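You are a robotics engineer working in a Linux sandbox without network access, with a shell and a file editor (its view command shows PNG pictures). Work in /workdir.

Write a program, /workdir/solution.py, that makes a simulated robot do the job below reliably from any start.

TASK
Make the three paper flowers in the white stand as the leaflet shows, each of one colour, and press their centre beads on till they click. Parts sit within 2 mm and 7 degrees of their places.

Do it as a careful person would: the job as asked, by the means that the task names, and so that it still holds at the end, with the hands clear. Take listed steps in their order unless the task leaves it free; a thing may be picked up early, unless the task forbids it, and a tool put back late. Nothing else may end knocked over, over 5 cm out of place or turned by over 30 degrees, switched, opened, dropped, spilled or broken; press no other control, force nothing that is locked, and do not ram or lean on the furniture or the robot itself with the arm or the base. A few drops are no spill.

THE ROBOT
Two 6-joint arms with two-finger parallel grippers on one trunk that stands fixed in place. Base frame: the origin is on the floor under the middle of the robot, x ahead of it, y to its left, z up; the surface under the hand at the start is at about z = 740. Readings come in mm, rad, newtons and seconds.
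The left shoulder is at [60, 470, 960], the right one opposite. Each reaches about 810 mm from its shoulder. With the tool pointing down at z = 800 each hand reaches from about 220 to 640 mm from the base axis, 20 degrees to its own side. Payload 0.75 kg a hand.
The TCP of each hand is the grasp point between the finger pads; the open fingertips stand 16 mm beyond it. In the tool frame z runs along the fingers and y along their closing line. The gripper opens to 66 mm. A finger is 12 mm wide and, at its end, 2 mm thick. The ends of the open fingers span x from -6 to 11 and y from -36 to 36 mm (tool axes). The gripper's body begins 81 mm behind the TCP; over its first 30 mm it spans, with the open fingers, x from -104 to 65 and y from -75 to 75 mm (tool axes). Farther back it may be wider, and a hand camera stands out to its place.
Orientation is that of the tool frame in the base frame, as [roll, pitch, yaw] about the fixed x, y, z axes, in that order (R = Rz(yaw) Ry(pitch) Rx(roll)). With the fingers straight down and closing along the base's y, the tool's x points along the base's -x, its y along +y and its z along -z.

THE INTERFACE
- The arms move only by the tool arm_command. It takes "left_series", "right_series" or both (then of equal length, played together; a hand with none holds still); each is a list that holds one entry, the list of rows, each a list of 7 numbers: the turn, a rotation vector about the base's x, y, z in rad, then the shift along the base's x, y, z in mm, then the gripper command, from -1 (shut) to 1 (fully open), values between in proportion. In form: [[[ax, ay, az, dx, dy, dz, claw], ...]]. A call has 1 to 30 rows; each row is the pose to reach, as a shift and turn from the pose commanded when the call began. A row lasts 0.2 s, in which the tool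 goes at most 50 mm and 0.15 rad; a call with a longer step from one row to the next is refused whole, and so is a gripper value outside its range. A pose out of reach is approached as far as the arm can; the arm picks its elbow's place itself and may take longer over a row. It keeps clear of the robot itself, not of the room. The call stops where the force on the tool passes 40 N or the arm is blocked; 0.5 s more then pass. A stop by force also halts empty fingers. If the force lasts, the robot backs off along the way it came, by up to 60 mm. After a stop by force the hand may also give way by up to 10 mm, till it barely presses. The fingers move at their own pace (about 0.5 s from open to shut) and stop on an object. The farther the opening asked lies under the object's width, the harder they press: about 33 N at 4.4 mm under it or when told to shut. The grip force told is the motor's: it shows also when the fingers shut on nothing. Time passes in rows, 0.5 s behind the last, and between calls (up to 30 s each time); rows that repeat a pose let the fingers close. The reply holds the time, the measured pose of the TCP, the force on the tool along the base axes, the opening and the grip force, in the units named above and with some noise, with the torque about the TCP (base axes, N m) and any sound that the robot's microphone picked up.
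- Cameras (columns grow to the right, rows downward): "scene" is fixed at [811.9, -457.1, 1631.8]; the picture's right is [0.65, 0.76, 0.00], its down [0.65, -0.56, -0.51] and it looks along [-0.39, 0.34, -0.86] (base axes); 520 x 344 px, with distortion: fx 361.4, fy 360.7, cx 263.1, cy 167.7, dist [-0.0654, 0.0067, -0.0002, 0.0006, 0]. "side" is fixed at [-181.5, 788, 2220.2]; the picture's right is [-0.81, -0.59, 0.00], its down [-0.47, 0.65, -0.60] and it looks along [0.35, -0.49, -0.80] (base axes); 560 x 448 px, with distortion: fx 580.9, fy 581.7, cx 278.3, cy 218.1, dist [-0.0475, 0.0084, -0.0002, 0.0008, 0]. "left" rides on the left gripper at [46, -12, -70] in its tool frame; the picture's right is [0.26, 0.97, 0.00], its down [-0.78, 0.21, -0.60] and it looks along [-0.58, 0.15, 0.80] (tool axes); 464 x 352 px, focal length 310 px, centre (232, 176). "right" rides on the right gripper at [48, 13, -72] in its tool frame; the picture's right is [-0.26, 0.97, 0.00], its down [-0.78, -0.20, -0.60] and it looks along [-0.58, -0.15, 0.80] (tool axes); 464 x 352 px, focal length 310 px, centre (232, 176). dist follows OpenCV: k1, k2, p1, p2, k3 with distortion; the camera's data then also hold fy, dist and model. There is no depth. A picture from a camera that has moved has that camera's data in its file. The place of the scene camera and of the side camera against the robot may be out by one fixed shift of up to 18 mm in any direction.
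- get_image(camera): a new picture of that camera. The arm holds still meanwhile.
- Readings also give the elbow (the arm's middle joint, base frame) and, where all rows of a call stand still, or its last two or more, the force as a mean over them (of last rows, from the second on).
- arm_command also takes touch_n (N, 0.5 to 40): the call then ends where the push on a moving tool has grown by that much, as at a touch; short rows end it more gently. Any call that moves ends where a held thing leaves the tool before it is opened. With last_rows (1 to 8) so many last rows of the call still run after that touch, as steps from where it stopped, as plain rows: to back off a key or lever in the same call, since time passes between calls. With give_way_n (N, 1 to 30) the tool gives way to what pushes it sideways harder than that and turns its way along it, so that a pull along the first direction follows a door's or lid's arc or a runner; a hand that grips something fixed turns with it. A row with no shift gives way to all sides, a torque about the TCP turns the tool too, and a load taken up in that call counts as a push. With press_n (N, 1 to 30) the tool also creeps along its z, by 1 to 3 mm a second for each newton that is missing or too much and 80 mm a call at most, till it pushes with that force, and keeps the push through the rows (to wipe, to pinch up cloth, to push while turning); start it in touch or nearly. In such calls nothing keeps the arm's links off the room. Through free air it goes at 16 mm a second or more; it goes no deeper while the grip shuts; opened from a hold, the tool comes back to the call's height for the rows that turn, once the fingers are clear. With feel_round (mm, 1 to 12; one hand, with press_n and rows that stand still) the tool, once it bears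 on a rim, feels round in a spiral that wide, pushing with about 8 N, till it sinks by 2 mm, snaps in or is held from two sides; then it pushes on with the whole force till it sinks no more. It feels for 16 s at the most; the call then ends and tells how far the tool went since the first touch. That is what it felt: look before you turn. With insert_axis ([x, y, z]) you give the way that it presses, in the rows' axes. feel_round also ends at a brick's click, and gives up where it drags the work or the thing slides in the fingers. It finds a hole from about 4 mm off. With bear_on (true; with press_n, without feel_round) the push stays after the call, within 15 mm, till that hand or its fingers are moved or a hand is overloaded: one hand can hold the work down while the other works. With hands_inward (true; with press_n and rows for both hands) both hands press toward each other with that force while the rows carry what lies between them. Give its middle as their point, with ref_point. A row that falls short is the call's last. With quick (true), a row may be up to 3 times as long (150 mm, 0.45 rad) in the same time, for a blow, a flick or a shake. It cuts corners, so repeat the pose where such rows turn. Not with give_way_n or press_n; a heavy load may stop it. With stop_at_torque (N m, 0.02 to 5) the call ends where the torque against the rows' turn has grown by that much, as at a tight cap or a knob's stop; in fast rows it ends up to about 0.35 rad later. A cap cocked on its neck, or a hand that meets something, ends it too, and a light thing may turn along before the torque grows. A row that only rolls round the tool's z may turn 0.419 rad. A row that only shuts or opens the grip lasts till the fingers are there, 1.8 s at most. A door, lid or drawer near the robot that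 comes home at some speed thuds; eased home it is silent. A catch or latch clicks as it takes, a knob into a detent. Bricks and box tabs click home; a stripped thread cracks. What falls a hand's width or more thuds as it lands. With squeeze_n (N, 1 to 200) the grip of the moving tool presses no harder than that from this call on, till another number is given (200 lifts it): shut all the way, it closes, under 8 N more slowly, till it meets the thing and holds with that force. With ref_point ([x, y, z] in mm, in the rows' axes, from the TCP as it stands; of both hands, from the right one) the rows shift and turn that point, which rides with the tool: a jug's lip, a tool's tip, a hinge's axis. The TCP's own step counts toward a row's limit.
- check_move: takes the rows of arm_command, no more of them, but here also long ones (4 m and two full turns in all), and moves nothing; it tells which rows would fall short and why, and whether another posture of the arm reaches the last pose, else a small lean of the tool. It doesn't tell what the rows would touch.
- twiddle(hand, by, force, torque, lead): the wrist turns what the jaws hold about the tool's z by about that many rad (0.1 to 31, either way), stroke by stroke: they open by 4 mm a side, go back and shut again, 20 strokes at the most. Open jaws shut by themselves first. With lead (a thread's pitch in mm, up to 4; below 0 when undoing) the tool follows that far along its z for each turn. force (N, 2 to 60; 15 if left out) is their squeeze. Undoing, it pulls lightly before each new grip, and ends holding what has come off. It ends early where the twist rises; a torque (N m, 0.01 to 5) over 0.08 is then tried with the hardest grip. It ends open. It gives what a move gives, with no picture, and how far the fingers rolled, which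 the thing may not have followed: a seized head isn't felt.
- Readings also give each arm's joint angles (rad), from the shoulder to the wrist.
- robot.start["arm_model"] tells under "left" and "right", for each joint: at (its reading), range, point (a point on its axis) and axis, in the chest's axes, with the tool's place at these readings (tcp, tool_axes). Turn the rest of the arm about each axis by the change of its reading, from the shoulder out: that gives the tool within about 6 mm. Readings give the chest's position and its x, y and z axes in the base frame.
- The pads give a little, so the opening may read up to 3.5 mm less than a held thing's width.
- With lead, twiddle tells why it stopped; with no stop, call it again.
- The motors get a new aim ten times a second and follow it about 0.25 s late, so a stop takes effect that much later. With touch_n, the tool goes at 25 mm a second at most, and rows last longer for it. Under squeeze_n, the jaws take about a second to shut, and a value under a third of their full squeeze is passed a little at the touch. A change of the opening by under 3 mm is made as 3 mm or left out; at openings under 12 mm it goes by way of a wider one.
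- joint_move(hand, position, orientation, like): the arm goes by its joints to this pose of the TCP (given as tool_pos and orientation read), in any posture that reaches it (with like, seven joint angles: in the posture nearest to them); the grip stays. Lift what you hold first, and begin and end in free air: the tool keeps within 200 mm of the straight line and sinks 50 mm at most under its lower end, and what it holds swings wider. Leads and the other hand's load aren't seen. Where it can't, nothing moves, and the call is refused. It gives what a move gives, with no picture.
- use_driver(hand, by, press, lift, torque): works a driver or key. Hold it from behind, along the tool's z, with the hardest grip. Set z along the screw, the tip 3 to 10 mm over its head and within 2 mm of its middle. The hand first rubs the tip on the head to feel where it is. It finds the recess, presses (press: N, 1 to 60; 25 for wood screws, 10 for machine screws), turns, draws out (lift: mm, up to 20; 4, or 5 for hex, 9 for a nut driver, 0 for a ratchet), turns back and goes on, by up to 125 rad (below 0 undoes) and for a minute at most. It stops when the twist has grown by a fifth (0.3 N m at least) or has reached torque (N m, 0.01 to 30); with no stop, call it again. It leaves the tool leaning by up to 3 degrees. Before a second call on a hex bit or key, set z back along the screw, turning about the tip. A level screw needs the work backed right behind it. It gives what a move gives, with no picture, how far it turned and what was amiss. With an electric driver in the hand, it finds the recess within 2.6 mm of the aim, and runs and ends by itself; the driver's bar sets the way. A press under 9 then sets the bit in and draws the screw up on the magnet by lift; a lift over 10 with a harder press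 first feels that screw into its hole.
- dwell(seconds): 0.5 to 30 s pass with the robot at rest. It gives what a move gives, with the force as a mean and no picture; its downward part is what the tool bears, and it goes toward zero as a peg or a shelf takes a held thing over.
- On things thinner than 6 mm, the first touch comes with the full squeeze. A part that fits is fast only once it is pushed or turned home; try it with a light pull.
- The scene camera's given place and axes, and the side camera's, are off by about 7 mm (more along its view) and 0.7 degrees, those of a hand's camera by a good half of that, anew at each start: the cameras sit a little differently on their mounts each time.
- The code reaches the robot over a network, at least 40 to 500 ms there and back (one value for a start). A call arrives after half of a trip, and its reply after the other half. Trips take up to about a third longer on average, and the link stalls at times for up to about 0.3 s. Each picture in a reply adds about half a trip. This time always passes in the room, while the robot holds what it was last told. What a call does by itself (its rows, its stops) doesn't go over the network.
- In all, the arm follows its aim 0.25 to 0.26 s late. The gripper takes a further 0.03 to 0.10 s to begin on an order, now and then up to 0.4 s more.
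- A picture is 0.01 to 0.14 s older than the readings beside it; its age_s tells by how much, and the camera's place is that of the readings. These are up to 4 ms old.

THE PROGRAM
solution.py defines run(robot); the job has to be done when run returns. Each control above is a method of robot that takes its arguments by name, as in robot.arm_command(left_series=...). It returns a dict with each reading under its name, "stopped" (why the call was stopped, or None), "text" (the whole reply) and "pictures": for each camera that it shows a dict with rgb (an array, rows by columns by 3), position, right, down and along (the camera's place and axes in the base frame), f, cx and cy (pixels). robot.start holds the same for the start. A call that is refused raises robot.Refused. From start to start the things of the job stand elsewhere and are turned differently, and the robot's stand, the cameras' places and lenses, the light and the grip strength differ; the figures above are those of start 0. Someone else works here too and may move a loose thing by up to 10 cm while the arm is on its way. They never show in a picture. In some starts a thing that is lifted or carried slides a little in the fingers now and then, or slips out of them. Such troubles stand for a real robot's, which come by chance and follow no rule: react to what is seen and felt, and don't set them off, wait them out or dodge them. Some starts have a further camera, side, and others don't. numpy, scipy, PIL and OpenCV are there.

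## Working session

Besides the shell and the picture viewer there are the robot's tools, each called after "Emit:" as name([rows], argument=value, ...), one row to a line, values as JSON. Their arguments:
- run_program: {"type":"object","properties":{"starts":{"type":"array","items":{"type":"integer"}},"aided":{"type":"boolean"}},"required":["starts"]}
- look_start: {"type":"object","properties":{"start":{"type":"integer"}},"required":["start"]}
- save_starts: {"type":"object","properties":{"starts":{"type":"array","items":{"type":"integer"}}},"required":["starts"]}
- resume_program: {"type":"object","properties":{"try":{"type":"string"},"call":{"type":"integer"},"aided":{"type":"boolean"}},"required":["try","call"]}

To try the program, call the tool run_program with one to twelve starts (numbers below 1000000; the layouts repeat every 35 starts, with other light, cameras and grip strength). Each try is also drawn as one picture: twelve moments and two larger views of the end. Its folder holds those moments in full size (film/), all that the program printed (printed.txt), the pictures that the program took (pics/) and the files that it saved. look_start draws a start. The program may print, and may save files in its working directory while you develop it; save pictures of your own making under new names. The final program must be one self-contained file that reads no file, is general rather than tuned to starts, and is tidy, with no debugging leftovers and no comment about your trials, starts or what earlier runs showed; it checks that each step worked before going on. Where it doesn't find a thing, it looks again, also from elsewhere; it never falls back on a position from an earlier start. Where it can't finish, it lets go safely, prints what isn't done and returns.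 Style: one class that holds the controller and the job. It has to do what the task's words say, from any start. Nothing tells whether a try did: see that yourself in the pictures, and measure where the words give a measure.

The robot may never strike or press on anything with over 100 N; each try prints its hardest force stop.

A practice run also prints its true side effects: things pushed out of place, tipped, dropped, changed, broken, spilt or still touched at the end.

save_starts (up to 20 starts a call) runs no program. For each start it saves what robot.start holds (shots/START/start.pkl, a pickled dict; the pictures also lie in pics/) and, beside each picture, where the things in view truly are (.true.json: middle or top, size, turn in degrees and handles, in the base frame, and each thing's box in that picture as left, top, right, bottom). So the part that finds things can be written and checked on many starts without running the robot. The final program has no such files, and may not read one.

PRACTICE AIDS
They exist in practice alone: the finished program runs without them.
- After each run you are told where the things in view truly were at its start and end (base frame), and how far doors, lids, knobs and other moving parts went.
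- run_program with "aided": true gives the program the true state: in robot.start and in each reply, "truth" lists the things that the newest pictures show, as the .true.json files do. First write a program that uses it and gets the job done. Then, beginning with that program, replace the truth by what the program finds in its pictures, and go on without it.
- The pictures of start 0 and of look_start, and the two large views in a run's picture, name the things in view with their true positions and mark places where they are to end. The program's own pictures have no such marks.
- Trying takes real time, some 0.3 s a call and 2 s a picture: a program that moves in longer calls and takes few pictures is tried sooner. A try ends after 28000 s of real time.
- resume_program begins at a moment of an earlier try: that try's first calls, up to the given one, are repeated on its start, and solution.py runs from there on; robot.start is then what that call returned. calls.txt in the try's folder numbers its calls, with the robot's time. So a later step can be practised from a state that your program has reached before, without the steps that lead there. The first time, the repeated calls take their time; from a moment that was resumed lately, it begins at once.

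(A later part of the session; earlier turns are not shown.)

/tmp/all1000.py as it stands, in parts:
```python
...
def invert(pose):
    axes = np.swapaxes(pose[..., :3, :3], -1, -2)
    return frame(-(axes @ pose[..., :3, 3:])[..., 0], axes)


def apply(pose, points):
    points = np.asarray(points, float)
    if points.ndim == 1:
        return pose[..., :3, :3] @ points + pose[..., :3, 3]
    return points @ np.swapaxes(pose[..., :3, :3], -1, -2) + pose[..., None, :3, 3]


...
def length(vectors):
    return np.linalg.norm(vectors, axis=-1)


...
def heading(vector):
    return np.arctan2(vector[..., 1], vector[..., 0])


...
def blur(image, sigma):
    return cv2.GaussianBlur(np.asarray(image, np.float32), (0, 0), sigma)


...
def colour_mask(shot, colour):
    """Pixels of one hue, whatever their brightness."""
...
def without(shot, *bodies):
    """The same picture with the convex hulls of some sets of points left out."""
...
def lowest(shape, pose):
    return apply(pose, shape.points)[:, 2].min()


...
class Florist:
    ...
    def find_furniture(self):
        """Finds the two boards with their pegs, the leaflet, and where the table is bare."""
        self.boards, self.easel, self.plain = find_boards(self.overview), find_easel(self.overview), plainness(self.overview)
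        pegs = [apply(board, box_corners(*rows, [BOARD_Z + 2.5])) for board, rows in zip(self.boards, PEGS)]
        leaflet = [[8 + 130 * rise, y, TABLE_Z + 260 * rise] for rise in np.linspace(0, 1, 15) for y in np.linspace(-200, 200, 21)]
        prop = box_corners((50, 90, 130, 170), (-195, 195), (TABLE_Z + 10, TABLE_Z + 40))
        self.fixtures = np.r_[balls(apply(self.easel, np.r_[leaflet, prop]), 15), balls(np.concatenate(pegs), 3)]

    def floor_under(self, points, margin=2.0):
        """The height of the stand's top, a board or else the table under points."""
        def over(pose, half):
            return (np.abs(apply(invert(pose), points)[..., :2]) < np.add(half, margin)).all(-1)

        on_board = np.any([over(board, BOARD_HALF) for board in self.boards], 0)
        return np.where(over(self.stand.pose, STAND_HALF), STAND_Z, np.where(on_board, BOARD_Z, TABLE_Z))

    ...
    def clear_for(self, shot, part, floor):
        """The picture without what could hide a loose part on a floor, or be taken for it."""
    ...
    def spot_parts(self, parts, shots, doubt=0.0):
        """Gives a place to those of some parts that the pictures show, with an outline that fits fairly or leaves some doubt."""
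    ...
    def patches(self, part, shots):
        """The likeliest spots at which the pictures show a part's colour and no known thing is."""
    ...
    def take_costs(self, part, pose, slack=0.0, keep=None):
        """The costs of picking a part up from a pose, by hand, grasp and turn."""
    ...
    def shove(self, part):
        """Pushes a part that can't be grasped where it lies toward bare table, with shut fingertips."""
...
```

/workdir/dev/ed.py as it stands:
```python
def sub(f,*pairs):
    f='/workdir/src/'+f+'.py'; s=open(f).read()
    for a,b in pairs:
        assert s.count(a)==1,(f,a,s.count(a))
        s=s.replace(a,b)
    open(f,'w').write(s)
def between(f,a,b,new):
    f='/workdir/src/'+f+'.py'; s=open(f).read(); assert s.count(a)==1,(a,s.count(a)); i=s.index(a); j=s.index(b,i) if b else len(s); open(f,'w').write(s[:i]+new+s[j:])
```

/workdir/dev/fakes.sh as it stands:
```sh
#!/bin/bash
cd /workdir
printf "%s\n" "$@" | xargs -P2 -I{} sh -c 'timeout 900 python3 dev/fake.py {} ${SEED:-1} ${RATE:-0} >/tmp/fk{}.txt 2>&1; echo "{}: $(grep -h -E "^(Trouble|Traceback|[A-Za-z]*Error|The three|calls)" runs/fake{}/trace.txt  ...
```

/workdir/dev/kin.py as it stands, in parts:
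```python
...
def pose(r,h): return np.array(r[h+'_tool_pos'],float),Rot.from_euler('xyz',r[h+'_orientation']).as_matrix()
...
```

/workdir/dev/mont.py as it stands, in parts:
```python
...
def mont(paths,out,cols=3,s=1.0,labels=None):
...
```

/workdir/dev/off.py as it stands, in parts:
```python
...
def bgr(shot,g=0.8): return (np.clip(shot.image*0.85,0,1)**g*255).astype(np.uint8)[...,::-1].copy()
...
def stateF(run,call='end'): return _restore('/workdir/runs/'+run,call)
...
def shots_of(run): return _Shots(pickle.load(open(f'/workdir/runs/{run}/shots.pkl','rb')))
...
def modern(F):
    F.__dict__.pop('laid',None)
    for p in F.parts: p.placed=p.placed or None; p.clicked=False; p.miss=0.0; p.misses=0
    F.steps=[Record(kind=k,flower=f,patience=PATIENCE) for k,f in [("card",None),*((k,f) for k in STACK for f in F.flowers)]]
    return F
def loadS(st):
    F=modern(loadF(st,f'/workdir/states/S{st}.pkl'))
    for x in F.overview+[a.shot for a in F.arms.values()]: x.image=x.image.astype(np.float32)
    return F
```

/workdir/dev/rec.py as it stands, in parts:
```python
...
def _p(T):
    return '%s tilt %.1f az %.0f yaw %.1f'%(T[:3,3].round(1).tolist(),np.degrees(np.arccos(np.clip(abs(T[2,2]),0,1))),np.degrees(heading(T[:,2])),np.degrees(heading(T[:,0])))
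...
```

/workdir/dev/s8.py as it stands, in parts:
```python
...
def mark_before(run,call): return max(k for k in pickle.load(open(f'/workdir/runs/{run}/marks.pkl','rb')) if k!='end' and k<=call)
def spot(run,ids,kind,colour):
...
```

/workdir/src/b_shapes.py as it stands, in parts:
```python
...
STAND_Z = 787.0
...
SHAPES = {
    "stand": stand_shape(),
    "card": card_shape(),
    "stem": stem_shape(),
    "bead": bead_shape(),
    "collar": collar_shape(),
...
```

```bash
cd /workdir && cat > /tmp/u1.py <<'E'
exec(open('/workdir/dev/s8.py').read().split("if __name__")[0])
ims=[]
for a in [('029_start16',[99,100],'collar','green'),('029_start8',[98,99],'collar','green'),('030_start38',[111,112],'middle','purple'),('030_start38',[117,118],'middle','purple'),('030_start36',[175,227,230,356],'middle','pink')]:
    try:
        F,p,i=spot(*a); ims+=i; print('   miss',p.miss)
    except Exception as e:
        import traceback; traceback.print_exc()
mont(ims,'view/a.png',4,.8)
E
python3 /tmp/u1.py; grep -n "def fit_loose" -B32 -A90 src/c2_find.py
```

```text
loose green [374. -30.] 745.0 collar 0.382 [374.5, -20.1, 759.6] tilt 69.1 az -93 yaw -93.7
loose green [390. -44.] 745.0 collar 0.388 [374.5, -19.8, 760.1] tilt 69.2 az -93 yaw -88.4
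loose green [382.   4.] 787.0 collar 0.357 [375.1, 21.9, 795.5] tilt 65.1 az -10 yaw 118.6
loose green [410.  28.] 787.0 collar 0.204 [383.4, 31.8, 802.0] tilt 8.8 az -0 yaw 50.7
029_start16 [99, 100] [384.5, 31.8, 802.0] tilt 0.0 az 0 yaw 50.7 1.0 19.5s
   miss 0.20407216
loose green [ 370. -474.] 745.0 collar 0.023 [367.7, -473.7, 749.3] tilt 0.6 az 112 yaw 31.5
029_start8 [98, 99] [367.7, -473.7, 747.8] tilt 0.0 az -58 yaw 31.5 -1.0 1.0s
   miss 0.022797009
loose purple [620. 264.] 745.0 middle 0.039 [627.3, 264.6, 762.6] tilt 14.2 az 177 yaw -60.6
030_start38 [111, 112] [627.3, 264.6, 762.6] tilt 14.2 az 177 yaw -60.6 -0.97 4.9s
   miss 0.03923267
loose purple [624. 264.] 745.0 middle 0.036 [628.1, 264.5, 762.9] tilt 16.8 az -179 yaw 0.3
030_start38 [117, 118] [628.1, 264.5, 762.9] tilt 16.8 az -179 yaw 0.3 -0.96 1.3s
   miss 0.036285266
loose pink [388. 100.] 745.0 middle 0.773 [388.3, 107.9, 743.7] tilt 68.8 az -10 yaw -14.2
loose pink [390. 132.] 745.0 middle 0.927 [392.0, 126.7, 750.4] tilt 70.5 az -10 yaw 54.9
loose pink [398. 126.] 787.0 None 9.0 None
loose pink [400. 140.] 859.0 middle 0.05 [422.0, 143.6, 864.4] tilt 33.9 az 169 yaw -49.1
030_start36 [175, 227, 230, 356] [422.0, 143.6, 864.4] tilt 33.9 az 169 yaw -49.1 0.83 4.0s
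   miss 0.049831055
155-
156-def lowest(shape, pose):
157-    return apply(pose, shape.points)[:, 2].min()
158-
159-
160-def lying_guesses(kind):
161-    """Rounds of orientations that a loose part may have, the likeliest first."""
162-    quarters = np.arange(4) * np.pi / 2
163-    if kind == "bead":
164-        return [[np.eye(3), *(rotation(2, quarters + 0.4) @ rotation(1, np.pi / 2))]]
165-    if kind == "stem":
166-        return [rotation(2, np.arange(16) * np.pi / 8) @ rotation(1, np.pi / 2)]
167-    spins = rotation(2, np.arange(3) * SIXTH / 3)
168-    return [spins, [rotation(2, a) @ rotation(1, 0.6) @ spin for a in quarters for spin in spins[:2]],
169-            [*(rotation(2, np.arange(12) * np.pi / 6) @ rotation(1, 1.4) @ rotation(2, SIXTH / 2)), *(rotation(0, np.pi) @ spins)]]
170-
171-
172-def crossing(shots, colour, place, floor):
173-    """The point near a place, a little over a floor, where the pictures agree best on seeing a colour."""
174-    points = [*place, floor] + box_corners(np.arange(-40, 41, 3), np.arange(-40, 41, 3), np.arange(0, 36, 3))
175-    seen = np.prod([sample(blur(colour_mask(shot, colour), 9) + 0.1 * ~shot.clear, project(shot, points), 0.1) + 0.02
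176-                    for shot in shots], 0)
177-    return seen ** 2 @ points / (seen ** 2).sum()
178-
179-
180-def mirrored(shape, pose, shot):
181-    """The other pose of a cup or collar that gives about the same outline in a picture."""
182-    rim = (shape.height - 1) * UP
183-    way = unit(apply(pose, rim) - shot.pose[:3, 3])
184-    return frame(apply(pose, rim), (np.eye(3) - 2 * np.outer(way, way)) @ pose[:3, :3] * [1, -1, 1]) @ frame(-rim)
185-
186-
187:def fit_loose(kinds, colour, place, floor, shots):
188-    """The best fit, as (miss, kind, pose), of a part that lies near a place, any way round.
189-
190-    The unlikely ways are tried only in close pictures.
191-    """
192-    shape, fits = SHAPES[kinds[0]], [(9.0, None, None)]
193-    close = [shot for shot in shots if length(shot.pose[:3, 3] - [*place, floor]) < 220]
194-    views = best_views(shots, shape, resting(shape, place, lying_guesses(kinds[0])[0][0], floor), 3, 0.2 if close else 0.5)
195-    trust = (8.0, 8.0, 0.6, 1e-3 if kinds[0] in ROUND else 1.0)
196-
197-    def finish(kind, pose, doubt):
198-        pose, miss = fit(SHAPES[kind], [colour], pose, views, trust, (2, 1.2, 0))
199-        low = lowest(SHAPES[kind], pose)
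200-        if -19 < low - floor < 25 and not (kind in ROUND and pose[2, 2] < -0.6):
201-            fits.append((miss + doubt + 0.01 * max(TABLE_Z - 3 - low, 0) * bool(close), kind, pose))
202-        return pose
203-
204-    for doubt, guesses in zip((0.0, 0.01, 0.02), lying_guesses(kinds[0])[:3 if close else 2]):
205-        best = min(miss for miss, _, _ in fits)
206-        if not views or best < (0.05 if close else 0.08) or (0.7 < best < 9 and not close):
207-            break
208-        starts = [(kind, resting(SHAPES[kind], place, axes, floor)) for kind in kinds for axes in guesses]
209-        if close and doubt:
210-            middle = crossing(close, colour, place, floor)
211-            starts = [(kind, shifted(pose, middle - apply(pose, SHAPES[kind].centre))) for kind, pose in starts]
212-        tries = [(*fit(SHAPES[kind], [colour], pose, views[:2], trust, (6, 2.5) if close and doubt else (2.5,)), kind)
213-                 for kind, pose in starts]
214-        for pose, _, kind in sorted(tries, key=lambda attempt: attempt[1])[:3 if kinds[0] in ROUND else 2]:
215-            pose = finish(kind, pose, doubt)
216-            if close and kind not in ROUND:
217-                finish(kind, mirrored(SHAPES[kind], pose, views[0]), max(doubt, 0.01))
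218-    return min(fits, key=lambda attempt: attempt[0])
219-
220-
221-def patchiness(shots, colour, floor):
222-    """For each point of the grid, how much it looks like a part of some colour that lies on a floor."""
223-    seen = votes(shots, colour, floor + 7)
224-    return blur(seen, 2) - blur(seen, 9) if colour == "brown" else blur(seen, 7 / CELL)
225-
226-
227-def find_loose(shots, colour, kinds, floor, allowed, fair):
228-    """Parts of one colour, one for each of the kinds, that lie at about a floor's height, as (miss, kind, pose)."""
229-    found, kinds = [], list(kinds)
230-    likely = patchiness(shots, colour, floor) * allowed
231-    for _ in range(len(kinds) + 3):
232-        if not kinds or likely.max() < 0.1:
233-            break
234-        place = GRID[np.unravel_index(np.argmax(likely), likely.shape)]
235-        miss, kind, pose = fit_loose(sorted(set(kinds)), colour, place, floor, shots)
236-        print('loose', colour, place, floor, kind, round(float(miss), 3), kind and _p(pose))  # DEBUG
237-        likely[length(GRID - place) < 20] = 0
238-        if miss < fair:
239-            found.append((miss, kind, pose))
240-            kinds.remove(kind)
241-            for *spot, _, radius in as_balls(kind, pose):
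242-                likely[length(GRID - spot) < radius + 12] = 0
243-    return found
244-
245-
246-def plainness(shots):
247-    """For each point of the grid, how far the table round it is bare and flat."""
248-    def smoothness(shot):
249-        slopes = np.array(np.gradient(np.log(blur(shot.image, 1.0) + 0.03), axis=(0, 1)))
250-        return 1 - np.minimum(np.sqrt((slopes ** 2).sum((0, 3))) / 0.08, 1)
251-
252-    plain = np.pad(mean_view(shots, smoothness, (TABLE_Z + BOARD_Z) / 2) > 0.6, 1)
253-    return CELL * cv2.distanceTransform(plain.astype(np.uint8), cv2.DIST_L2, 5)[1:-1, 1:-1]
254-
255-
256-def on_grid(values, points):
257-    """A map's values under some points."""
258-    return sample(values, (points[..., 1::-1] - GRID[0, 0, ::-1]) / CELL)
259-
260-
261-def block_under(foot):
262-    return foot[:3, 3] * [1, 1, 0] + box_corners((-12, 12), (-12, 12), (BOARD_Z, BOARD_Z + BLOCK))
263-
264-
265-def find_standing_stems(shots):
266-    """Stems that stand in their blocks."""
267-    shaft = np.mean([votes(shots, "green", BOARD_Z + height) for height in (35, 50, 65, 80, 92)], 0)
268-    block = blur(votes(shots, "wood", BOARD_Z + BLOCK - 4), 3)
269-    seen = (blur(shaft, 0.7) - blur(shaft, 4)) * (block > 0.15)
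270-    return [frame([*place, BOARD_Z]) for place in peaks(seen, 0.28, 25, 3)]
271-
272-
273-def logs_at(shot, points):
274-    """The logarithms of the colours that a picture shows at an array of points."""
275-    if "logs" not in vars(shot):
276-        shot.logs = np.log(blur(shot.image, 0.5) + 0.03)
277-    pixels = project(shot, points).astype(np.float32)
```

View /workdir/view/a.png

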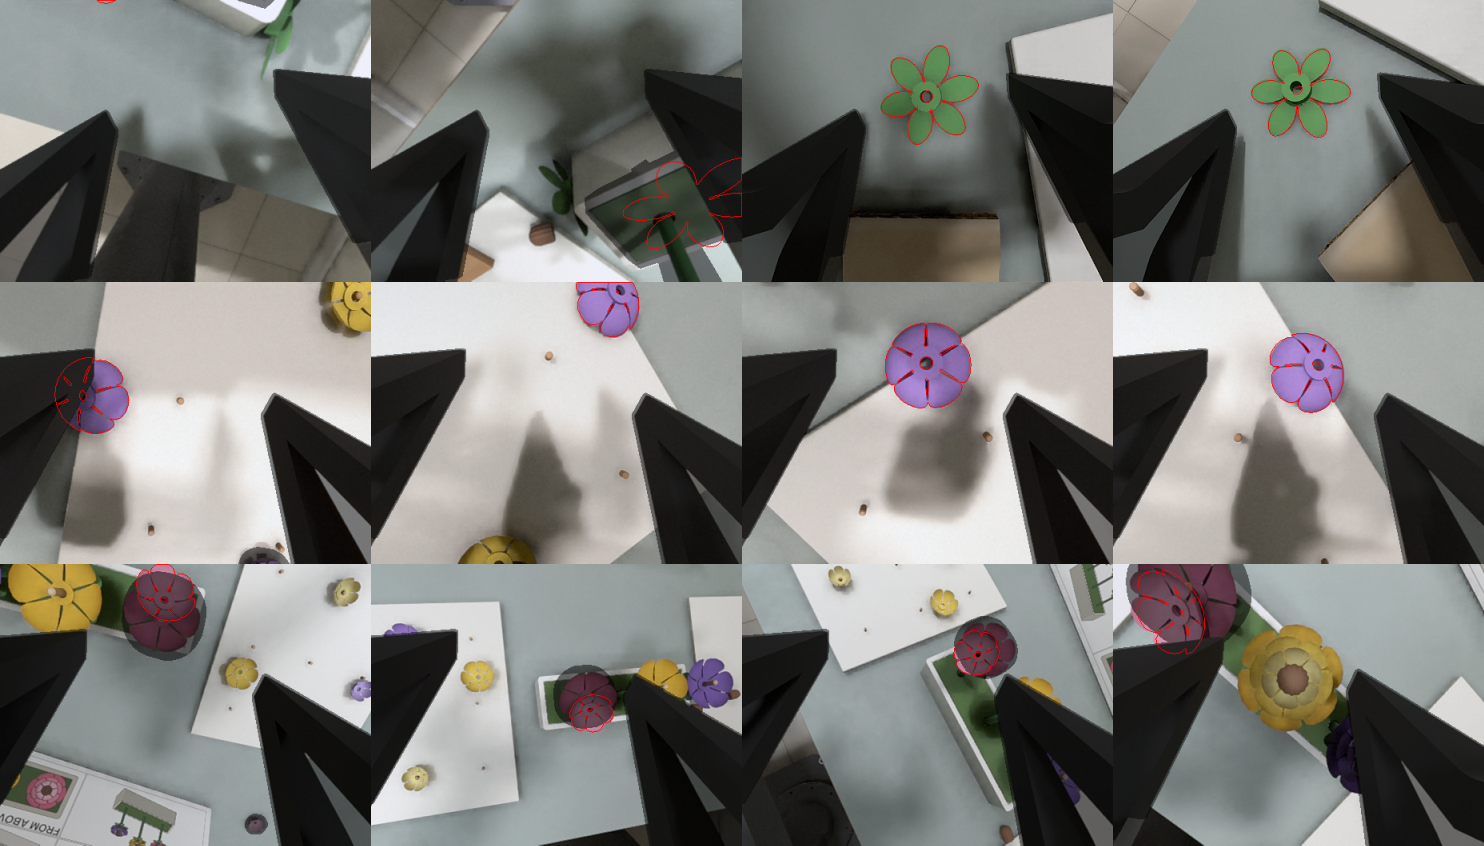

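```bash
cd /workdir && grep -n "FAIR_MISS =" -A2 src/*.py; grep -n "^TINTS" -A12 src/*.py; sed -n '/^def colour_mask/,/^def render/p' src/c1_vision.py | head -90; sed -n '/^def without_moss/,/^$/p' src/*.py
```

```text
src/b_shapes.py:273:FAIR_MISS = {"card": 0.15, "stem": 0.3, "bead": 0.25, "collar": 0.18, **dict.fromkeys(CUPS, 0.15)}
src/b_shapes.py-274-
src/b_shapes.py-275-
src/b_shapes.py:5:TINTS = {"purple": (66, 0.17), "pink": (24, 0.16), "yellow": (-78, 0.31), "green": (-125, 0.25),
src/b_shapes.py-6-         "wood": (-48, 0.2), "brown": (-39, 0.22)}
src/b_shapes.py-7-COLOURS = ("pink", "yellow", "purple")
src/b_shapes.py-8-SIXTH = np.pi / 3
src/b_shapes.py-9-STAND_Z = 787.0
src/b_shapes.py-10-CARD_Z = 756.0
src/b_shapes.py-11-BOARD_HALF = (140.0, 125.0)
src/b_shapes.py-12-STAND_HALF = (105.0, 34.0)
src/b_shapes.py-13-PEGS = (((-88, 0, 88), (-82, 0, 82)), ((-44, 26, 96), (0,)))
src/b_shapes.py-14-PITCH = 70.0
src/b_shapes.py-15-RECESS = 3.0
src/b_shapes.py-16-STEM = 126.0
src/b_shapes.py-17-SHOULDER_Z = 100.0
def colour_mask(shot, colour):
    """Pixels of one hue, whatever their brightness."""
    if colour not in shot.masks:
        smooth = blur(shot.image, 0.8) + 0.015
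        red, blue = np.log(smooth[..., 0] / smooth[..., 1]), np.log(smooth[..., 2] / smooth[..., 1])
        hue, least = np.radians(TINTS[colour][0]), TINTS[colour][1]
        strength = red * np.cos(hue) + blue * np.sin(hue)
        stray = np.abs(blue * np.cos(hue) - red * np.sin(hue))
        shot.masks[colour] = ((strength > least) & (stray < 0.04 + 0.24 * strength)
                              & (smooth.max(2) > 0.08) & shot.clear)
    return shot.masks[colour]


def blobs(mask, least):
    """The mask's connected patches, each as an array of (column, row)."""
    count, labels = cv2.connectedComponents(grow(grow(mask, 1), -1).astype(np.uint8))
    sizes = np.bincount(labels.ravel(), minlength=count)
    return [np.argwhere(labels == k)[:, ::-1].astype(float) for k in range(1, count) if sizes[k] >= least]


def project(shot, points):
    local = apply(invert(shot.pose), points)
    return local[..., :2] / np.maximum(local[..., 2:], 5.0) * shot.focal + shot.centre


def rays(shot, pixels):
    flat = (np.asarray(pixels, float) - shot.centre) / shot.focal
    return np.concatenate([flat, np.ones_like(flat[..., :1])], -1) @ shot.pose[:3, :3].T


def on_level(shot, pixels, height):
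    """Where the pixels' rays meet a level plane."""
    eye, ways = shot.pose[:3, 3], rays(shot, pixels)
    return eye + ways * ((height - eye[2]) / np.minimum(ways[..., 2], -0.05))[..., None]


def scale_at(shot, point):
    """Pixels a millimetre at a point."""
    return shot.focal / max(apply(invert(shot.pose), point)[2], 5.0)


def window(shot, points, margin):
    """The part of the picture round some points, as left, top, right, bottom."""
    pixels, size = project(shot, points), shot.image.shape[1::-1]
    low = np.clip(pixels.min(0) - margin, 0, size).astype(int)
    return (*low, *np.clip(pixels.max(0) + margin + 1, 0, size).astype(int))


def crop(image, box):
    return image[box[1]:box[3], box[0]:box[2]]


def render(shot, shape, pose, box, sigma=1.0):
def without_moss(shot, card):
    """The same picture, in which the yellower green of the card, given by its corners, doesn't count as green."""
    smooth = blur(shot.image, 1.2) + 0.015
    leafy = heading(np.log(smooth[..., ::2] / smooth[..., 1:2])) < np.radians(-124.5)
    return Record(**{**vars(shot), "masks": {"green": colour_mask(shot, "green") & (leafy | without(shot, card).clear)}})
```

```bash
cd /workdir && cat > /tmp/e7.py <<'E'
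exec(open('/workdir/dev/ed.py').read())
import glob
f=[x for x in glob.glob('/workdir/src/*.py') if 'def without_moss' in open(x).read()][0].split('/')[-1][:-3]
sub(f,('''    smooth = blur(shot.image, 1.2) + 0.015
    leafy = heading(np.log(smooth[..., ::2] / smooth[..., 1:2])) < np.radians(-124.5)
    return Record(**{**vars(shot), "masks": {"green": colour_mask(shot, "green") & (leafy | without(shot, card).clear)}})
''','''    smooth, green, beside = blur(shot.image, 1.2) + 0.015, colour_mask(shot, "green"), without(shot, card).clear
    hue = np.degrees(heading(np.log(smooth[..., ::2] / smooth[..., 1:2])))
    moss = np.percentile(np.r_[hue[green & ~beside], [-118] * 50], 60)
    return Record(**{**vars(shot), "masks": {"green": green & (beside | (hue < moss - 8))}})
'''))
E
python3 /tmp/e7.py; cat > /tmp/u2.py <<'E'
exec(open('/workdir/dev/s8.py').read().split("if __name__")[0])
F,p,i=spot('029_start16',[99,100],'collar','green')
S=shots_of('029_start16'); ims=[]
for k in (97,98,99,100):
    s=S[k]; v=F.clear_for(s,p,STAND_Z); im=bgr(s); m=colour_mask(v,'green'); im[m]=(0,0,255); im[~v.clear]//=2; ims.append(im)
    sm=blur(s.image,1.2)+.015; hue=np.degrees(heading(np.log(sm[...,::2]/sm[...,1:2]))); g=colour_mask(s,'green'); b=without(s,apply(F.stand.pose,SHAPES['stand'].points)).clear
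    print([np.percentile(hue[x],[10,50,90]).round() if x.any() else None for x in (g&b,g&~b)])
print(F.patches(p,[S[99],S[100]]))
mont(ims,'view/a.png',4,.8)
E
python3 /tmp/u2.py
```

```text
loose green [374. -30.] 745.0 collar 0.382 [374.5, -20.1, 759.6] tilt 69.1 az -93 yaw -93.7
loose green [390. -44.] 745.0 collar 0.388 [374.5, -19.8, 760.1] tilt 69.2 az -93 yaw -88.4
loose green [368. -16.] 787.0 collar 0.815 [371.9, -16.4, 775.2] tilt 28.3 az -61 yaw 38.2
029_start16 [99, 100] None False 14.0s
[array([-137., -132., -132.]), array([-133., -129., -123.])]
[array([-134., -132., -128.]), array([-132., -125., -122.])]
[array([-138., -134., -131.]), array([-135., -134., -133.])]
[array([-134., -128., -121.]), array([-130., -126., -123.])]
patches [(0.4, [374.0, -30.0, 755.0]), (0.18, [368.0, -16.0, 797.0])]
[array([374., -30., 755.]), array([368., -16., 797.])]
```

```bash
cd /workdir && sed -i 's/(hue < moss - 8)/(hue < moss - 5.5)/' src/*.py && python3 /tmp/u2.py | tail -8; cat dev/s5.py; cat > /tmp/u3.py <<'E'
exec(open('/workdir/dev/s8.py').read().split("if __name__")[0])
run='029_start16'; S=shots_of(run); shots=[S[99],S[100]]; F=modern(stateF(run,mark_before(run,shots[0].call)))
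part=next(p for p in F.parts if p.kind=='collar' and not p.placed and (p.pose is None or abs(p.pose[1,3])<100)); part.pose=None
F.spot_parts([part],shots,0.35); print(_p(part.pose),part.miss)
print(F.take_costs(part,part.pose).min(),F.take_costs(part,part.pose,1.).min())
class Stop(Exception): pass
def stop(*a,**k): raise Stop
F.travel=stop
t=time.time()
try: F.shove(part)
except Stop: pass
print(time.time()-t)
E
python3 /tmp/u3.py
```

```text
loose green [368. -16.] 787.0 collar 0.815 [371.9, -16.4, 775.2] tilt 28.3 az -61 yaw 38.2
029_start16 [99, 100] None False 12.1s
[array([-137., -132., -132.]), array([-133., -129., -123.])]
[array([-134., -132., -128.]), array([-132., -125., -122.])]
[array([-138., -134., -131.]), array([-135., -134., -133.])]
[array([-134., -128., -121.]), array([-130., -126., -123.])]
patches [(0.4, [374.0, -30.0, 755.0]), (0.18, [368.0, -16.0, 797.0])]
[array([374., -30., 755.]), array([368., -16., 797.])]
"""plans the whole job without moving: layouts..."""
exec(open('/workdir/dev/off.py').read())
import io,contextlib
def run_plan(F,log):
    for step in F.steps:
        kind,flower=step.kind,step.flower
        if kind=='stem' and F.stem_in(flower): F.stem_in(flower).placed=flower; continue
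        parts=[p for p in F.parts if p.kind==kind and not p.placed and (kind not in CUPS or p.colour==flower.colour) and p.pose is not None]
        if not parts: log.append('%s UNSEEN'%kind); continue
        part=F.choose(parts,flower); note=''
        for k in range(5):
            b=io.StringIO()
            try:
                with contextlib.redirect_stdout(b): plan=F.plan(part,flower)
            except RuntimeError: note+=' FAIL %s'%part.pose[:3,3].round(); break
            w=b.getvalue().split(); c=float(w[4])
            if k or c>4: note+=' %s%s/%s g%s%s'%(plan.side[0],w[4],w[6],w[8],'*'*int(plan.slack))
            if not plan.detours: break
            best=(np.inf,None)
            for rest,on in zip(plan.detours.rests,plan.detours.onward):
                cc=F.give_costs(plan.side,part,plan.grasp[None],*release_at(part,rest),.4,8)[1].min()+on
                if cc<best[0]: best=(cc,rest)
            if best[1] is None: note+=' NOREST'; break
            part.pose=best[1]
        if note: log.append('%s %s:%s'%(kind,flower and flower.colour[:2],note))
        part.pose=F.seat(kind,flower); part.placed=flower or F.stand
if __name__=='__main__':
  for st in map(int,sys.argv[1:]):
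    t=time.time(); F=loadS(st); log=[]; run_plan(F,log); print(st,'%.0fs'%(time.time()-t),' | '.join(log),flush=True)
loose green [374. -30.] 745.0 collar 0.382 [374.5, -20.1, 759.6] tilt 69.1 az -93 yaw -93.7
loose green [368. -16.] 787.0 collar 0.815 [371.9, -16.4, 775.2] tilt 28.3 az -61 yaw 38.2
[374.5, -20.1, 759.6] tilt 69.1 az -93 yaw -93.7 0.382455
inf 1.2400934725144055
shove collar right [-0.92 -0.38  0.  ] 7.1 [406.7, -23.1, 805.9] tilt 32.0 az 90 yaw 90.0
1.2974908351898193
```

```bash
cd /workdir && cat > /tmp/u4.py <<'E'
exec(open('/workdir/dev/off.py').read())
import io,contextlib
for st in map(int,sys.argv[1:]):
    F=loadS(st); old=[(p.kind,p.colour,p.pose) for p in F.parts]
    for p in F.parts: p.pose=None
    F.blocks=[]; t=time.time(); F.find_furniture()
    with contextlib.redirect_stdout(io.StringIO()): F.spot_parts(F.parts,F.overview)
    bad=[]
    for k,c,T in old:
        d=min([length((p.pose-T)[:3,3]) for p in F.parts if p.kind==k and p.colour==c and p.pose is not None and T is not None]+[99])
        if d>1.5: bad.append((k,c,round(float(d),1),T is None))
    print(st,'%.0fs'%(time.time()-t),'unseen',[(p.kind,p.colour) for p in F.parts if p.pose is None],'diff',bad,'odd',[(p.kind,round(p.pose[2,2],2)) for p in F.parts if p.pose is not None and p.pose[2,2]<.999],flush=True)
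E
(python3 /tmp/u4.py 0 2 3 4 5 6 7 8 9 10 11 12 13 14 15 16 > /tmp/o1.txt 2>&1 & python3 /tmp/u4.py 17 18 19 22 23 24 25 26 27 28 29 30 31 32 33 34 > /tmp/o2.txt 2>&1; wait); cat /tmp/o1.txt /tmp/o2.txt
```

```text
0 21s unseen [] diff [] odd [('large', np.float64(0.89)), ('bead', np.float64(0.0))]
2 16s unseen [] diff [('bead', 'brown', 10.5, False)] odd [('bead', np.float64(0.0))]
3 15s unseen [] diff [('bead', 'brown', 13.7, False)] odd []
4 15s unseen [] diff [('bead', 'brown', 13.2, False)] odd [('bead', np.float64(0.0))]
5 21s unseen [] diff [] odd [('collar', np.float64(0.88)), ('small', np.float64(0.98)), ('small', np.float64(0.73)), ('bead', np.float64(0.0))]
6 17s unseen [] diff [] odd [('bead', np.float64(0.0)), ('bead', np.float64(0.0))]
7 16s unseen [] diff [] odd [('large', np.float64(0.93))]
8 15s unseen [] diff [] odd [('collar', np.float64(0.9)), ('small', np.float64(0.64)), ('bead', np.float64(0.0)), ('bead', np.float64(0.0)), ('bead', np.float64(0.0))]
9 16s unseen [] diff [] odd [('middle', np.float64(0.92)), ('bead', np.float64(0.0))]
10 16s unseen [] diff [('large', 'yellow', 1.6, False)] odd [('large', np.float64(0.95)), ('bead', np.float64(0.0)), ('bead', np.float64(0.0))]
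11 14s unseen [] diff [] odd [('collar', np.float64(0.89)), ('bead', np.float64(0.0)), ('bead', np.float64(0.0)), ('bead', np.float64(0.0))]
12 19s unseen [] diff [] odd [('small', np.float64(0.98)), ('bead', np.float64(0.0))]
13 15s unseen [] diff [('bead', 'brown', 15.3, False)] odd [('small', np.float64(0.96))]
14 15s unseen [] diff [] odd [('small', np.float64(0.92))]
15 16s unseen [] diff [] odd [('small', np.float64(0.95)), ('large', np.float64(0.98)), ('bead', np.float64(0.0)), ('bead', np.float64(0.0))]
16 16s unseen [] diff [('bead', 'brown', 15.2, False)] odd [('middle', np.float64(0.97)), ('bead', np.float64(0.0))]
17 21s unseen [] diff [] odd [('large', np.float64(0.83))]
18 17s unseen [] diff [] odd []
19 17s unseen [] diff [] odd [('small', np.float64(0.98))]
22 18s unseen [] diff [] odd [('middle', np.float64(0.86))]
23 18s unseen [] diff [] odd [('bead', np.float64(0.0)), ('bead', np.float64(0.0))]
24 17s unseen [] diff [('small', 'pink', 5.7, False)] odd [('bead', np.float64(0.0)), ('bead', np.float64(0.0)), ('bead', np.float64(0.0))]
25 16s unseen [] diff [('small', 'yellow', 1.8, False), ('bead', 'brown', 12.0, False)] odd [('small', np.float64(0.97)), ('bead', np.float64(0.0))]
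26 16s unseen [] diff [] odd [('large', np.float64(0.86)), ('small', np.float64(0.98)), ('bead', np.float64(0.0)), ('bead', np.float64(0.0))]
27 18s unseen [] diff [] odd [('middle', np.float64(0.84)), ('large', np.float64(0.95))]
28 17s unseen [] diff [('bead', 'brown', 14.7, False)] odd [('small', np.float64(0.81)), ('bead', np.float64(0.0)), ('bead', np.float64(0.0))]
29 15s unseen [] diff [] odd [('large', np.float64(0.88)), ('bead', np.float64(0.0)), ('bead', np.float64(0.0))]
30 16s unseen [] diff [] odd [('small', np.float64(0.98))]
31 15s unseen [] diff [] odd [('middle', np.float64(0.85)), ('bead', np.float64(0.0)), ('bead', np.float64(0.0))]
32 15s unseen [] diff [] odd [('collar', np.float64(0.84))]
33 15s unseen [] diff [('bead', 'brown', 15.1, False), ('bead', 'brown', 10.2, False)] odd []
34 15s unseen [] diff [('bead', 'brown', 12.3, False)] odd [('bead', np.float64(0.0))]
```

```bash
cd /workdir && (python3 dev/s5.py 4 9 13 0 2 > /tmp/o1.txt 2>&1 & python3 dev/s5.py 23 24 30 31 > /tmp/o2.txt 2>&1; wait); cat /tmp/o1.txt /tmp/o2.txt
```

```text
4 23s card None: r12.2/1.7 g72 l4.3/2.6 g58 | bead pu: r9.6/0.3 g20 r1.5/0.3 g2 | bead ye: FAIL [ 421. -107.  753.]
9 26s collar ye: r11.3/5.1 g42 r0.7/0.5 g2 | bead ye: r14.4/0.5 g19 r8.9/0.1 g8 r1.0/0.1 g0
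13 68s middle pu: l7.5/0.3 g2 r2.0/0.3 g2 | middle ye: l19.1/11.8 g71* r2.0/0.3 g2 | small pu: l7.6/3.9 g13 | bead ye: r14.1/0.4 g17 l7.8/0.5 g21 r1.1/0.2 g0
0 10s bead ye: r8.4/1.1 g21 r1.0/0.1 g0
2 6s 
23 31s collar pi: r7.8/0.7 g8 l1.3/0.4 g0 | bead pi: r15.7/6.1 g20* l1.4/0.3 g0 | bead ye: r16.4/7.5 g6* l1.3/0.3 g0
24 14s collar pi: r9.0/0.2 g2 l3.5/3.2 g36 | small pi: l4.2/2.5 g49 | bead pi: r10.1/0.7 g20 l1.4/0.2 g0 | bead pu: r8.9/0.1 g8 r1.1/0.1 g0 | bead ye: r9.1/0.2 g21 r1.2/0.1 g0
30 10s collar ye: r5.8/5.5 g39
31 11s bead pu: r10.8/1.9 g20 r1.0/0.1 g0 | bead ye: r9.1/0.2 g20 r1.1/0.1 g0
```

```bash
cd /workdir && sed -n '/^STACK/,$p' src/b_shapes.py | sed -n 1,22p; sed -n '/^def grasp_table/,$p;' src/b_shapes.py | head -5; grep -n "^def \|^[A-Z_]* = " src/b_shapes.py | sed -n 20,80p
```

```text
STACK = {"stem": (0.0, 0.0, 0.0), "collar": (100.0, SIXTH / 2, 3.0), "large": (107.8, 0.0, 4.0),
         "middle": (110.8, SIXTH / 2, 7.0), "small": (113.8, 0.0, 7.5), "bead": (116.8, 0.0, 0.0)}
# Each flower's colour, its place along the stand's row, which runs to the robot's left, and its hole's depth.
FLOWERS = (("pink", PITCH, 39.0), ("purple", -PITCH, 39.0), ("yellow", 0.0, 21.0))
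ROUND = ("stem", "bead")
NAMES = {"card": "card", "stem": "stem", "collar": "collar", "bead": "bead", **{kind: kind + " cup" for kind in CUPS}}
# How deep a stem is led into its hole, and how far over the table a part is let go.
ENTRY = 14.0
DROP = 1.5
# The cost of one more grasp, and of a grasp with little room to spare.
RELAY = 5.0
SQUEEZE_IN = 4.0
TRIES_PER_GRASP = 3
# The mishaps that a step may have.
PATIENCE = 16
# By how much petals may be turned, and a flower's head be off its place, before that is put right.
ASKEW = 0.07
ASLANT = 3.0
# How far over its seat a bead lies before it clicks.
UNCLICKED = 1.3
# The force with which a fingertip bears on the card, in N.
NUDGE = 2.0
def grasp_table(width, gape, squeeze, turns, upright, fallen=()):
    """The ways to hold a part, which looks the same so many times in a full turn."""
    poses, costs = map(np.array, zip(*upright, *fallen))
    return Record(width=width, gape=gape, squeeze=squeeze, poses=poses, costs=costs,
                  fallen=np.arange(len(costs)) >= len(upright),
64:def cup_shape(radius, height, foot, curve, slit, corner, bluntness, bulge):
72:def collar_shape():
79:def bead_shape(radius=7.5, waist=11.0, height=18.5):
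85:def stem_shape():
92:def card_shape():
98:def stand_shape():
105:SHAPES = {
115:CUPS = ("large", "middle", "small")
118:def as_balls(kind, pose):
123:def outline_of(part):
129:def finger_shape(opening, roots=True):
138:TIP = 18.5
140:HAND_BOXES = ((-32, 32, 75, -115, -78), (20, 68, 36, -115, -60), (-106, -20, 26, -142, -88), (-45, 45, 50, -245, -111))
143:def hand_gap(points, opening):
155:def hand_corners(opening):
160:def body_gap(side, poses, opening):
170:def arm_balls(side, joints):
178:def finger_ends(opening):
184:def pinch_point(tilt, depth):
193:def pinches(places, spins, tilts, depths, lie=np.eye(4)):
203:def petal_pinches(height, spins, depths):
211:def grasp_table(width, gape, squeeze, turns, upright, fallen=()):
219:UPTURNED = frame(axes=rotation(0, np.pi))
220:ON_SIDE = frame(axes=rotation(1, np.pi / 2))
221:SIDE_TILTS = {-50: 0.3, -42: 0.1, -33: 0, -22: 0, 0: 0, 20: 0, 32: 0, 42: 0.1, 50: 0.4}
222:FLIP_TILTS = {50: 0, 43: 0.3, 36: 0.8, -46: 1}
223:GRASPS = {
243:TWISTS = {kind: grasp_table(GRASPS[kind].width, GRASPS[kind].width + gap, GRASPS[kind].squeeze, 24 if kind == "bead" else 6,
250:STACK = {"stem": (0.0, 0.0, 0.0), "collar": (100.0, SIXTH / 2, 3.0), "large": (107.8, 0.0, 4.0),
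253:FLOWERS = (("pink", PITCH, 39.0), ("purple", -PITCH, 39.0), ("yellow", 0.0, 21.0))
254:ROUND = ("stem", "bead")
255:NAMES = {"card": "card", "stem": "stem", "collar": "collar", "bead": "bead", **{kind: kind + " cup" for kind in CUPS}}
257:ENTRY = 14.0
258:DROP = 1.5
260:RELAY = 5.0
261:SQUEEZE_IN = 4.0
262:TRIES_PER_GRASP = 3
264:PATIENCE = 16
266:ASKEW = 0.07
267:ASLANT = 3.0
269:UNCLICKED = 1.3
271:NUDGE = 2.0
273:FAIR_MISS = {"card": 0.15, "stem": 0.3, "bead": 0.25, "collar": 0.18, **dict.fromkeys(CUPS, 0.15)}
276:def has_fallen(kind, pose):
281:def span(kind, pose, slack):
287:def side_axes(kind, direction):
292:def release_at(part, rest):
```

```bash
cd /workdir && sed -n 176,248p src/b_shapes.py; sed -n 276,300p src/b_shapes.py; cat > /tmp/u5.py <<'E'
exec(open('/workdir/dev/off.py').read())
F=loadS(4)
for p in F.parts:
    if p.kind=='bead':
        print(_p(p.pose),p.pose[2,2],F.floor_under(p.pose[:3,3]),lowest(SHAPES['bead'],p.pose),F.take_costs(p,p.pose).min(),F.take_costs(p,p.pose,1.).min(), apply(invert(F.stand.pose),p.pose[:3,3]))
E
python3 /tmp/u5.py
```

```text
def finger_ends(opening):
    """Corners of the two fingertips and of the fingers a little way up."""
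    corners = np.r_[box_corners((-1.4, 8.7), (0, 2), (TIP,)), box_corners((-4.9, 10.7), (0, 6), (6,))] + [0, opening / 2, 0]
    return np.r_[corners, corners * [1, -1, 1]]


def pinch_point(tilt, depth):
    """The middle of the fingers' faces at a height above their lowest corner, in the frame of the tilted tool."""
    outline = np.array([[-18.9, 0, -34], [-1.4, 0, TIP], [8.7, 0, TIP], [18.7, 0, -34], [-18.9, 0, -34]])
    heights = outline @ leaning(0, tilt)[2]
    heights -= heights.min() + depth
    return np.mean([a + (b - a) * ha / (ha - hb)
                    for a, b, ha, hb in zip(outline, outline[1:], heights, heights[1:]) if ha * hb < 0], 0)


def pinches(places, spins, tilts, depths, lie=np.eye(4)):
    """Tool poses in the frame of a part that lies a certain way, each with a cost.

    Places (x and z), spins and tilts (degrees), and depths (of the fingertips under the place) map to costs.
    """
    return [(invert(lie) @ frame([x, 0, z], leaning(np.radians(spin), np.radians(tilt)))
             @ frame(-pinch_point(np.radians(tilt), depth)), places[x, z] + spins[spin] + tilts[tilt] + depths[depth])
            for x, z in places for spin in spins for tilt in tilts for depth in depths]


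def petal_pinches(height, spins, depths):
    """Grasps across a cup or collar: the usual ones, and some with the very fingertips for a part that leans."""
    tilts = {30: 0, 23: 0.15, 34: 0.1, 38: 0.25, 15: 0.6, 43: 0.6, 50: 1.2, 5: 1.5, 60: 2.5, -10: 3, -36: 2, -45: 2}
    return pinches({(0, height): 0}, spins, tilts, depths) + [
        (frame(height * UP, leaning(np.radians(spin), np.radians(tilt))) @ frame([-3.6, 0, -11.5]), spins[spin] + 2 + abs(tilt - 40) / 30)
        for spin in spins for tilt in (-100, -80, -60, -40, -25, 45, 55, 65, 75, 85, 95, 110)]


def grasp_table(width, gape, squeeze, turns, upright, fallen=()):
    """The ways to hold a part, which looks the same so many times in a full turn."""
    poses, costs = map(np.array, zip(*upright, *fallen))
    return Record(width=width, gape=gape, squeeze=squeeze, poses=poses, costs=costs,
                  fallen=np.arange(len(costs)) >= len(upright),
                  symmetry=frame(axes=rotation(2, np.arange(turns) * 2 * np.pi / turns)))


UPTURNED = frame(axes=rotation(0, np.pi))
ON_SIDE = frame(axes=rotation(1, np.pi / 2))
SIDE_TILTS = {-50: 0.3, -42: 0.1, -33: 0, -22: 0, 0: 0, 20: 0, 32: 0, 42: 0.1, 50: 0.4}
FLIP_TILTS = {50: 0, 43: 0.3, 36: 0.8, -46: 1}
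GRASPS = {
    "card": grasp_table(54, OPEN, 6, 2, pinches(
        {(x, 1.5): (x / 40) ** 2 for x in (0, 25, -25, 50, -50, 75, -75)}, {0: 0},
        {20: 0, 10: 0.1, 30: 0.1, 0: 0.4, 38: 0.5, 45: 1.2, -15: 1, -30: 1.5, -42: 2}, {5.6: 0, 1.0: 4})),
    "stem": grasp_table(7, 36, 8, 24, pinches({(0, 79): 0}, {0: 0}, {55: 0, 48: 0.3, 62: 0.4}, {6.4: 0}),
                        pinches({(78, 0): 0}, {0: 0, 180: 0}, SIDE_TILTS, {5.5: 0}, ON_SIDE)),
    "bead": grasp_table(15, 30, 15, 24,
                        pinches({(0, 11): 0}, {0: 0}, {30: 0, 22: 0.2, 38: 0.2, 12: 0.7, 45: 0.8, 53: 2.0}, {5.3: 0}),
                        pinches({(8, 0): 0, (10, 0): 0.4}, {0: 0, 180: 0}, SIDE_TILTS, {6: 0}, ON_SIDE)
                        + pinches({(9.2, 0): 2}, {90: 0, 270: 0}, {-25: 0, 0: 0, 25: 0, 40: 0.2}, {6: 0}, ON_SIDE)),
    "collar": grasp_table(54, OPEN, 5, 6, petal_pinches(7.3, {30: 0}, {6.7: 0, 4.5: 2})
                          + pinches({(-12, 7.3): 3}, {0: 0}, {30: 0, 20: 0.2, 36: 0.1, 41: 0.3, 50: 1.2}, {6.7: 0})
                          + pinches({(12, 7.3): 3}, {0: 0}, {-35: 1, -41: 1, -47: 1}, {6.7: 0}),
                          pinches({(0, -2): 0}, dict.fromkeys((0, 20, 40), 0), FLIP_TILTS, {3: 0}, UPTURNED)),
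    **{kind: grasp_table(2 * SHAPES[kind].radius, min(2 * SHAPES[kind].radius + 14, OPEN), 5, 6,
                         petal_pinches(SHAPES[kind].height - 1, {30: 0, 0: 0.3, 15: 1, 45: 1}, {9: 0, 6: 1}),
                         pinches({(0, -SHAPES[kind].height + 3): 0}, {30: 0, 0: 0.3}, FLIP_TILTS, {2.6: 0}, UPTURNED))
       for kind in CUPS},
}
# Grasps for a part that is on its pin, where the cup under it leaves the fingers little room.
TWISTS = {kind: grasp_table(GRASPS[kind].width, GRASPS[kind].width + gap, GRASPS[kind].squeeze, 24 if kind == "bead" else 6,
                            pinches({(0, height): 0}, {30: 0}, {30: 0, 20: 0.2, 38: 0.2, 5: 0.6, 46: 0.6}, {depth: 0}))
          for kind, gap, height, depth in (("collar", 12, 7.3, 6), ("large", 10, 12, 6), ("middle", 5, 12, 3.5),
                                           ("small", 5, 11, 3.5), ("bead", 8, 12.5, 1.5))}

# The parts of a flower in the leaflet's order: height over the stem's foot, turn from the stand's row,
def has_fallen(kind, pose):
    """Whether a stem or bead lies on its side, or another part upside down."""
    return pose[2, 2] < (0.5 if kind in ROUND else -0.6)


def span(kind, pose, slack):
    """How wide a part is where it is taken, and how far the fingers open for it: less, where room is short."""
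    width, gape = (14, 30) if kind == "collar" and has_fallen(kind, pose) else (GRASPS[kind].width, GRASPS[kind].gape)
    return width, gape - 0.48 * slack * (gape - width)


def side_axes(kind, direction):
    """The axes of a stem or bead that lies on its side, with its top toward a direction."""
    return rotation(2, direction) @ rotation(1, np.pi / 2 - 0.035 * (kind == "stem"))


def release_at(part, rest):
    """Where a part is let go over a rest, and the leans (degrees) from which it falls into that, with their costs."""
    leans = {0: 0.0}
    if rest[2, 2] > 0.5 and part.kind not in ("card", "stem"):
        leans |= {12: 0.7, 23: 2.6}
        if part.kind != "bead":
            leans |= {38: 7.0} if part.pose[2, 2] > 0.5 else {38: 4.0, 55: 5.0, 70: 6.0, 80: 8.0}
    return shifted(rest, DROP * UP), leans | {-lean: cost for lean, cost in leans.items()}
[654.0, -306.0, 740.0] tilt 0.0 az 0 yaw -2.3 1.0 740.0 740.0 1.2921503074860097 1.2921503074860097 [-309.49  238.82  -47.  ]
[483.9, -101.5, 747.5] tilt 90.0 az -155 yaw -154.9 6.123233995736766e-17 740.0 740.0 0.1541769207531694 0.1541769207531694 [-69.69 123.71 -39.5 ]
[420.8, -106.6, 753.2] tilt 6.3 az 103 yaw -68.7 -0.9939773136186181 740.0 734.7480599452842 inf inf [-14.5  154.55 -33.82]
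```

```bash
cd /workdir && RATE=0.012 SEED=3 timeout 560 dev/fakes.sh 0 2 3 5 6 7 8 9
```

```text
2: the right arm stopped (the held thing left the tool). 52 there is no view past the stem. calls 157 t 241  0 touches
0: the right arm stopped (the held thing left the tool). 3 the card isn't where it was. there is no way to push the card free. 3 the card isn't where it was. there is no way to push the card free. 3 the card isn't where it was. there is no way to push the card free. the card isn't where it was. calls 1 0 touches
3: the right arm stopped (the held thing left the tool). the bead isn't in its place. 14 a brown bead isn't seen. Traceback (most recent call last): TimeoutError: dev limit calls 1336 t 2277  0 touches
5: the right arm stopped (the held thing left the tool). the left arm stopped (the held thing left the tool). the right arm stopped (the held thing left the tool). The three flowers are made. calls 726 t 1149  0 touches
6: 2 the left arm stopped (the held thing left the tool). The three flowers are made. calls 704 t 1129  0 touches
7: 2 the right arm stopped (the held thing left the tool). the left arm stopped (the held thing left the tool). the right arm stopped (the held thing left the tool). The three flowers are made. calls 698 t 1111  0 touches
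9: the right arm stopped (the held thing left the tool). the stem isn't where it was. 50 there is no view past the stem. calls 172 t 285  0 touches
8: The three flowers are made. calls 646 t 1068  0 touches
```

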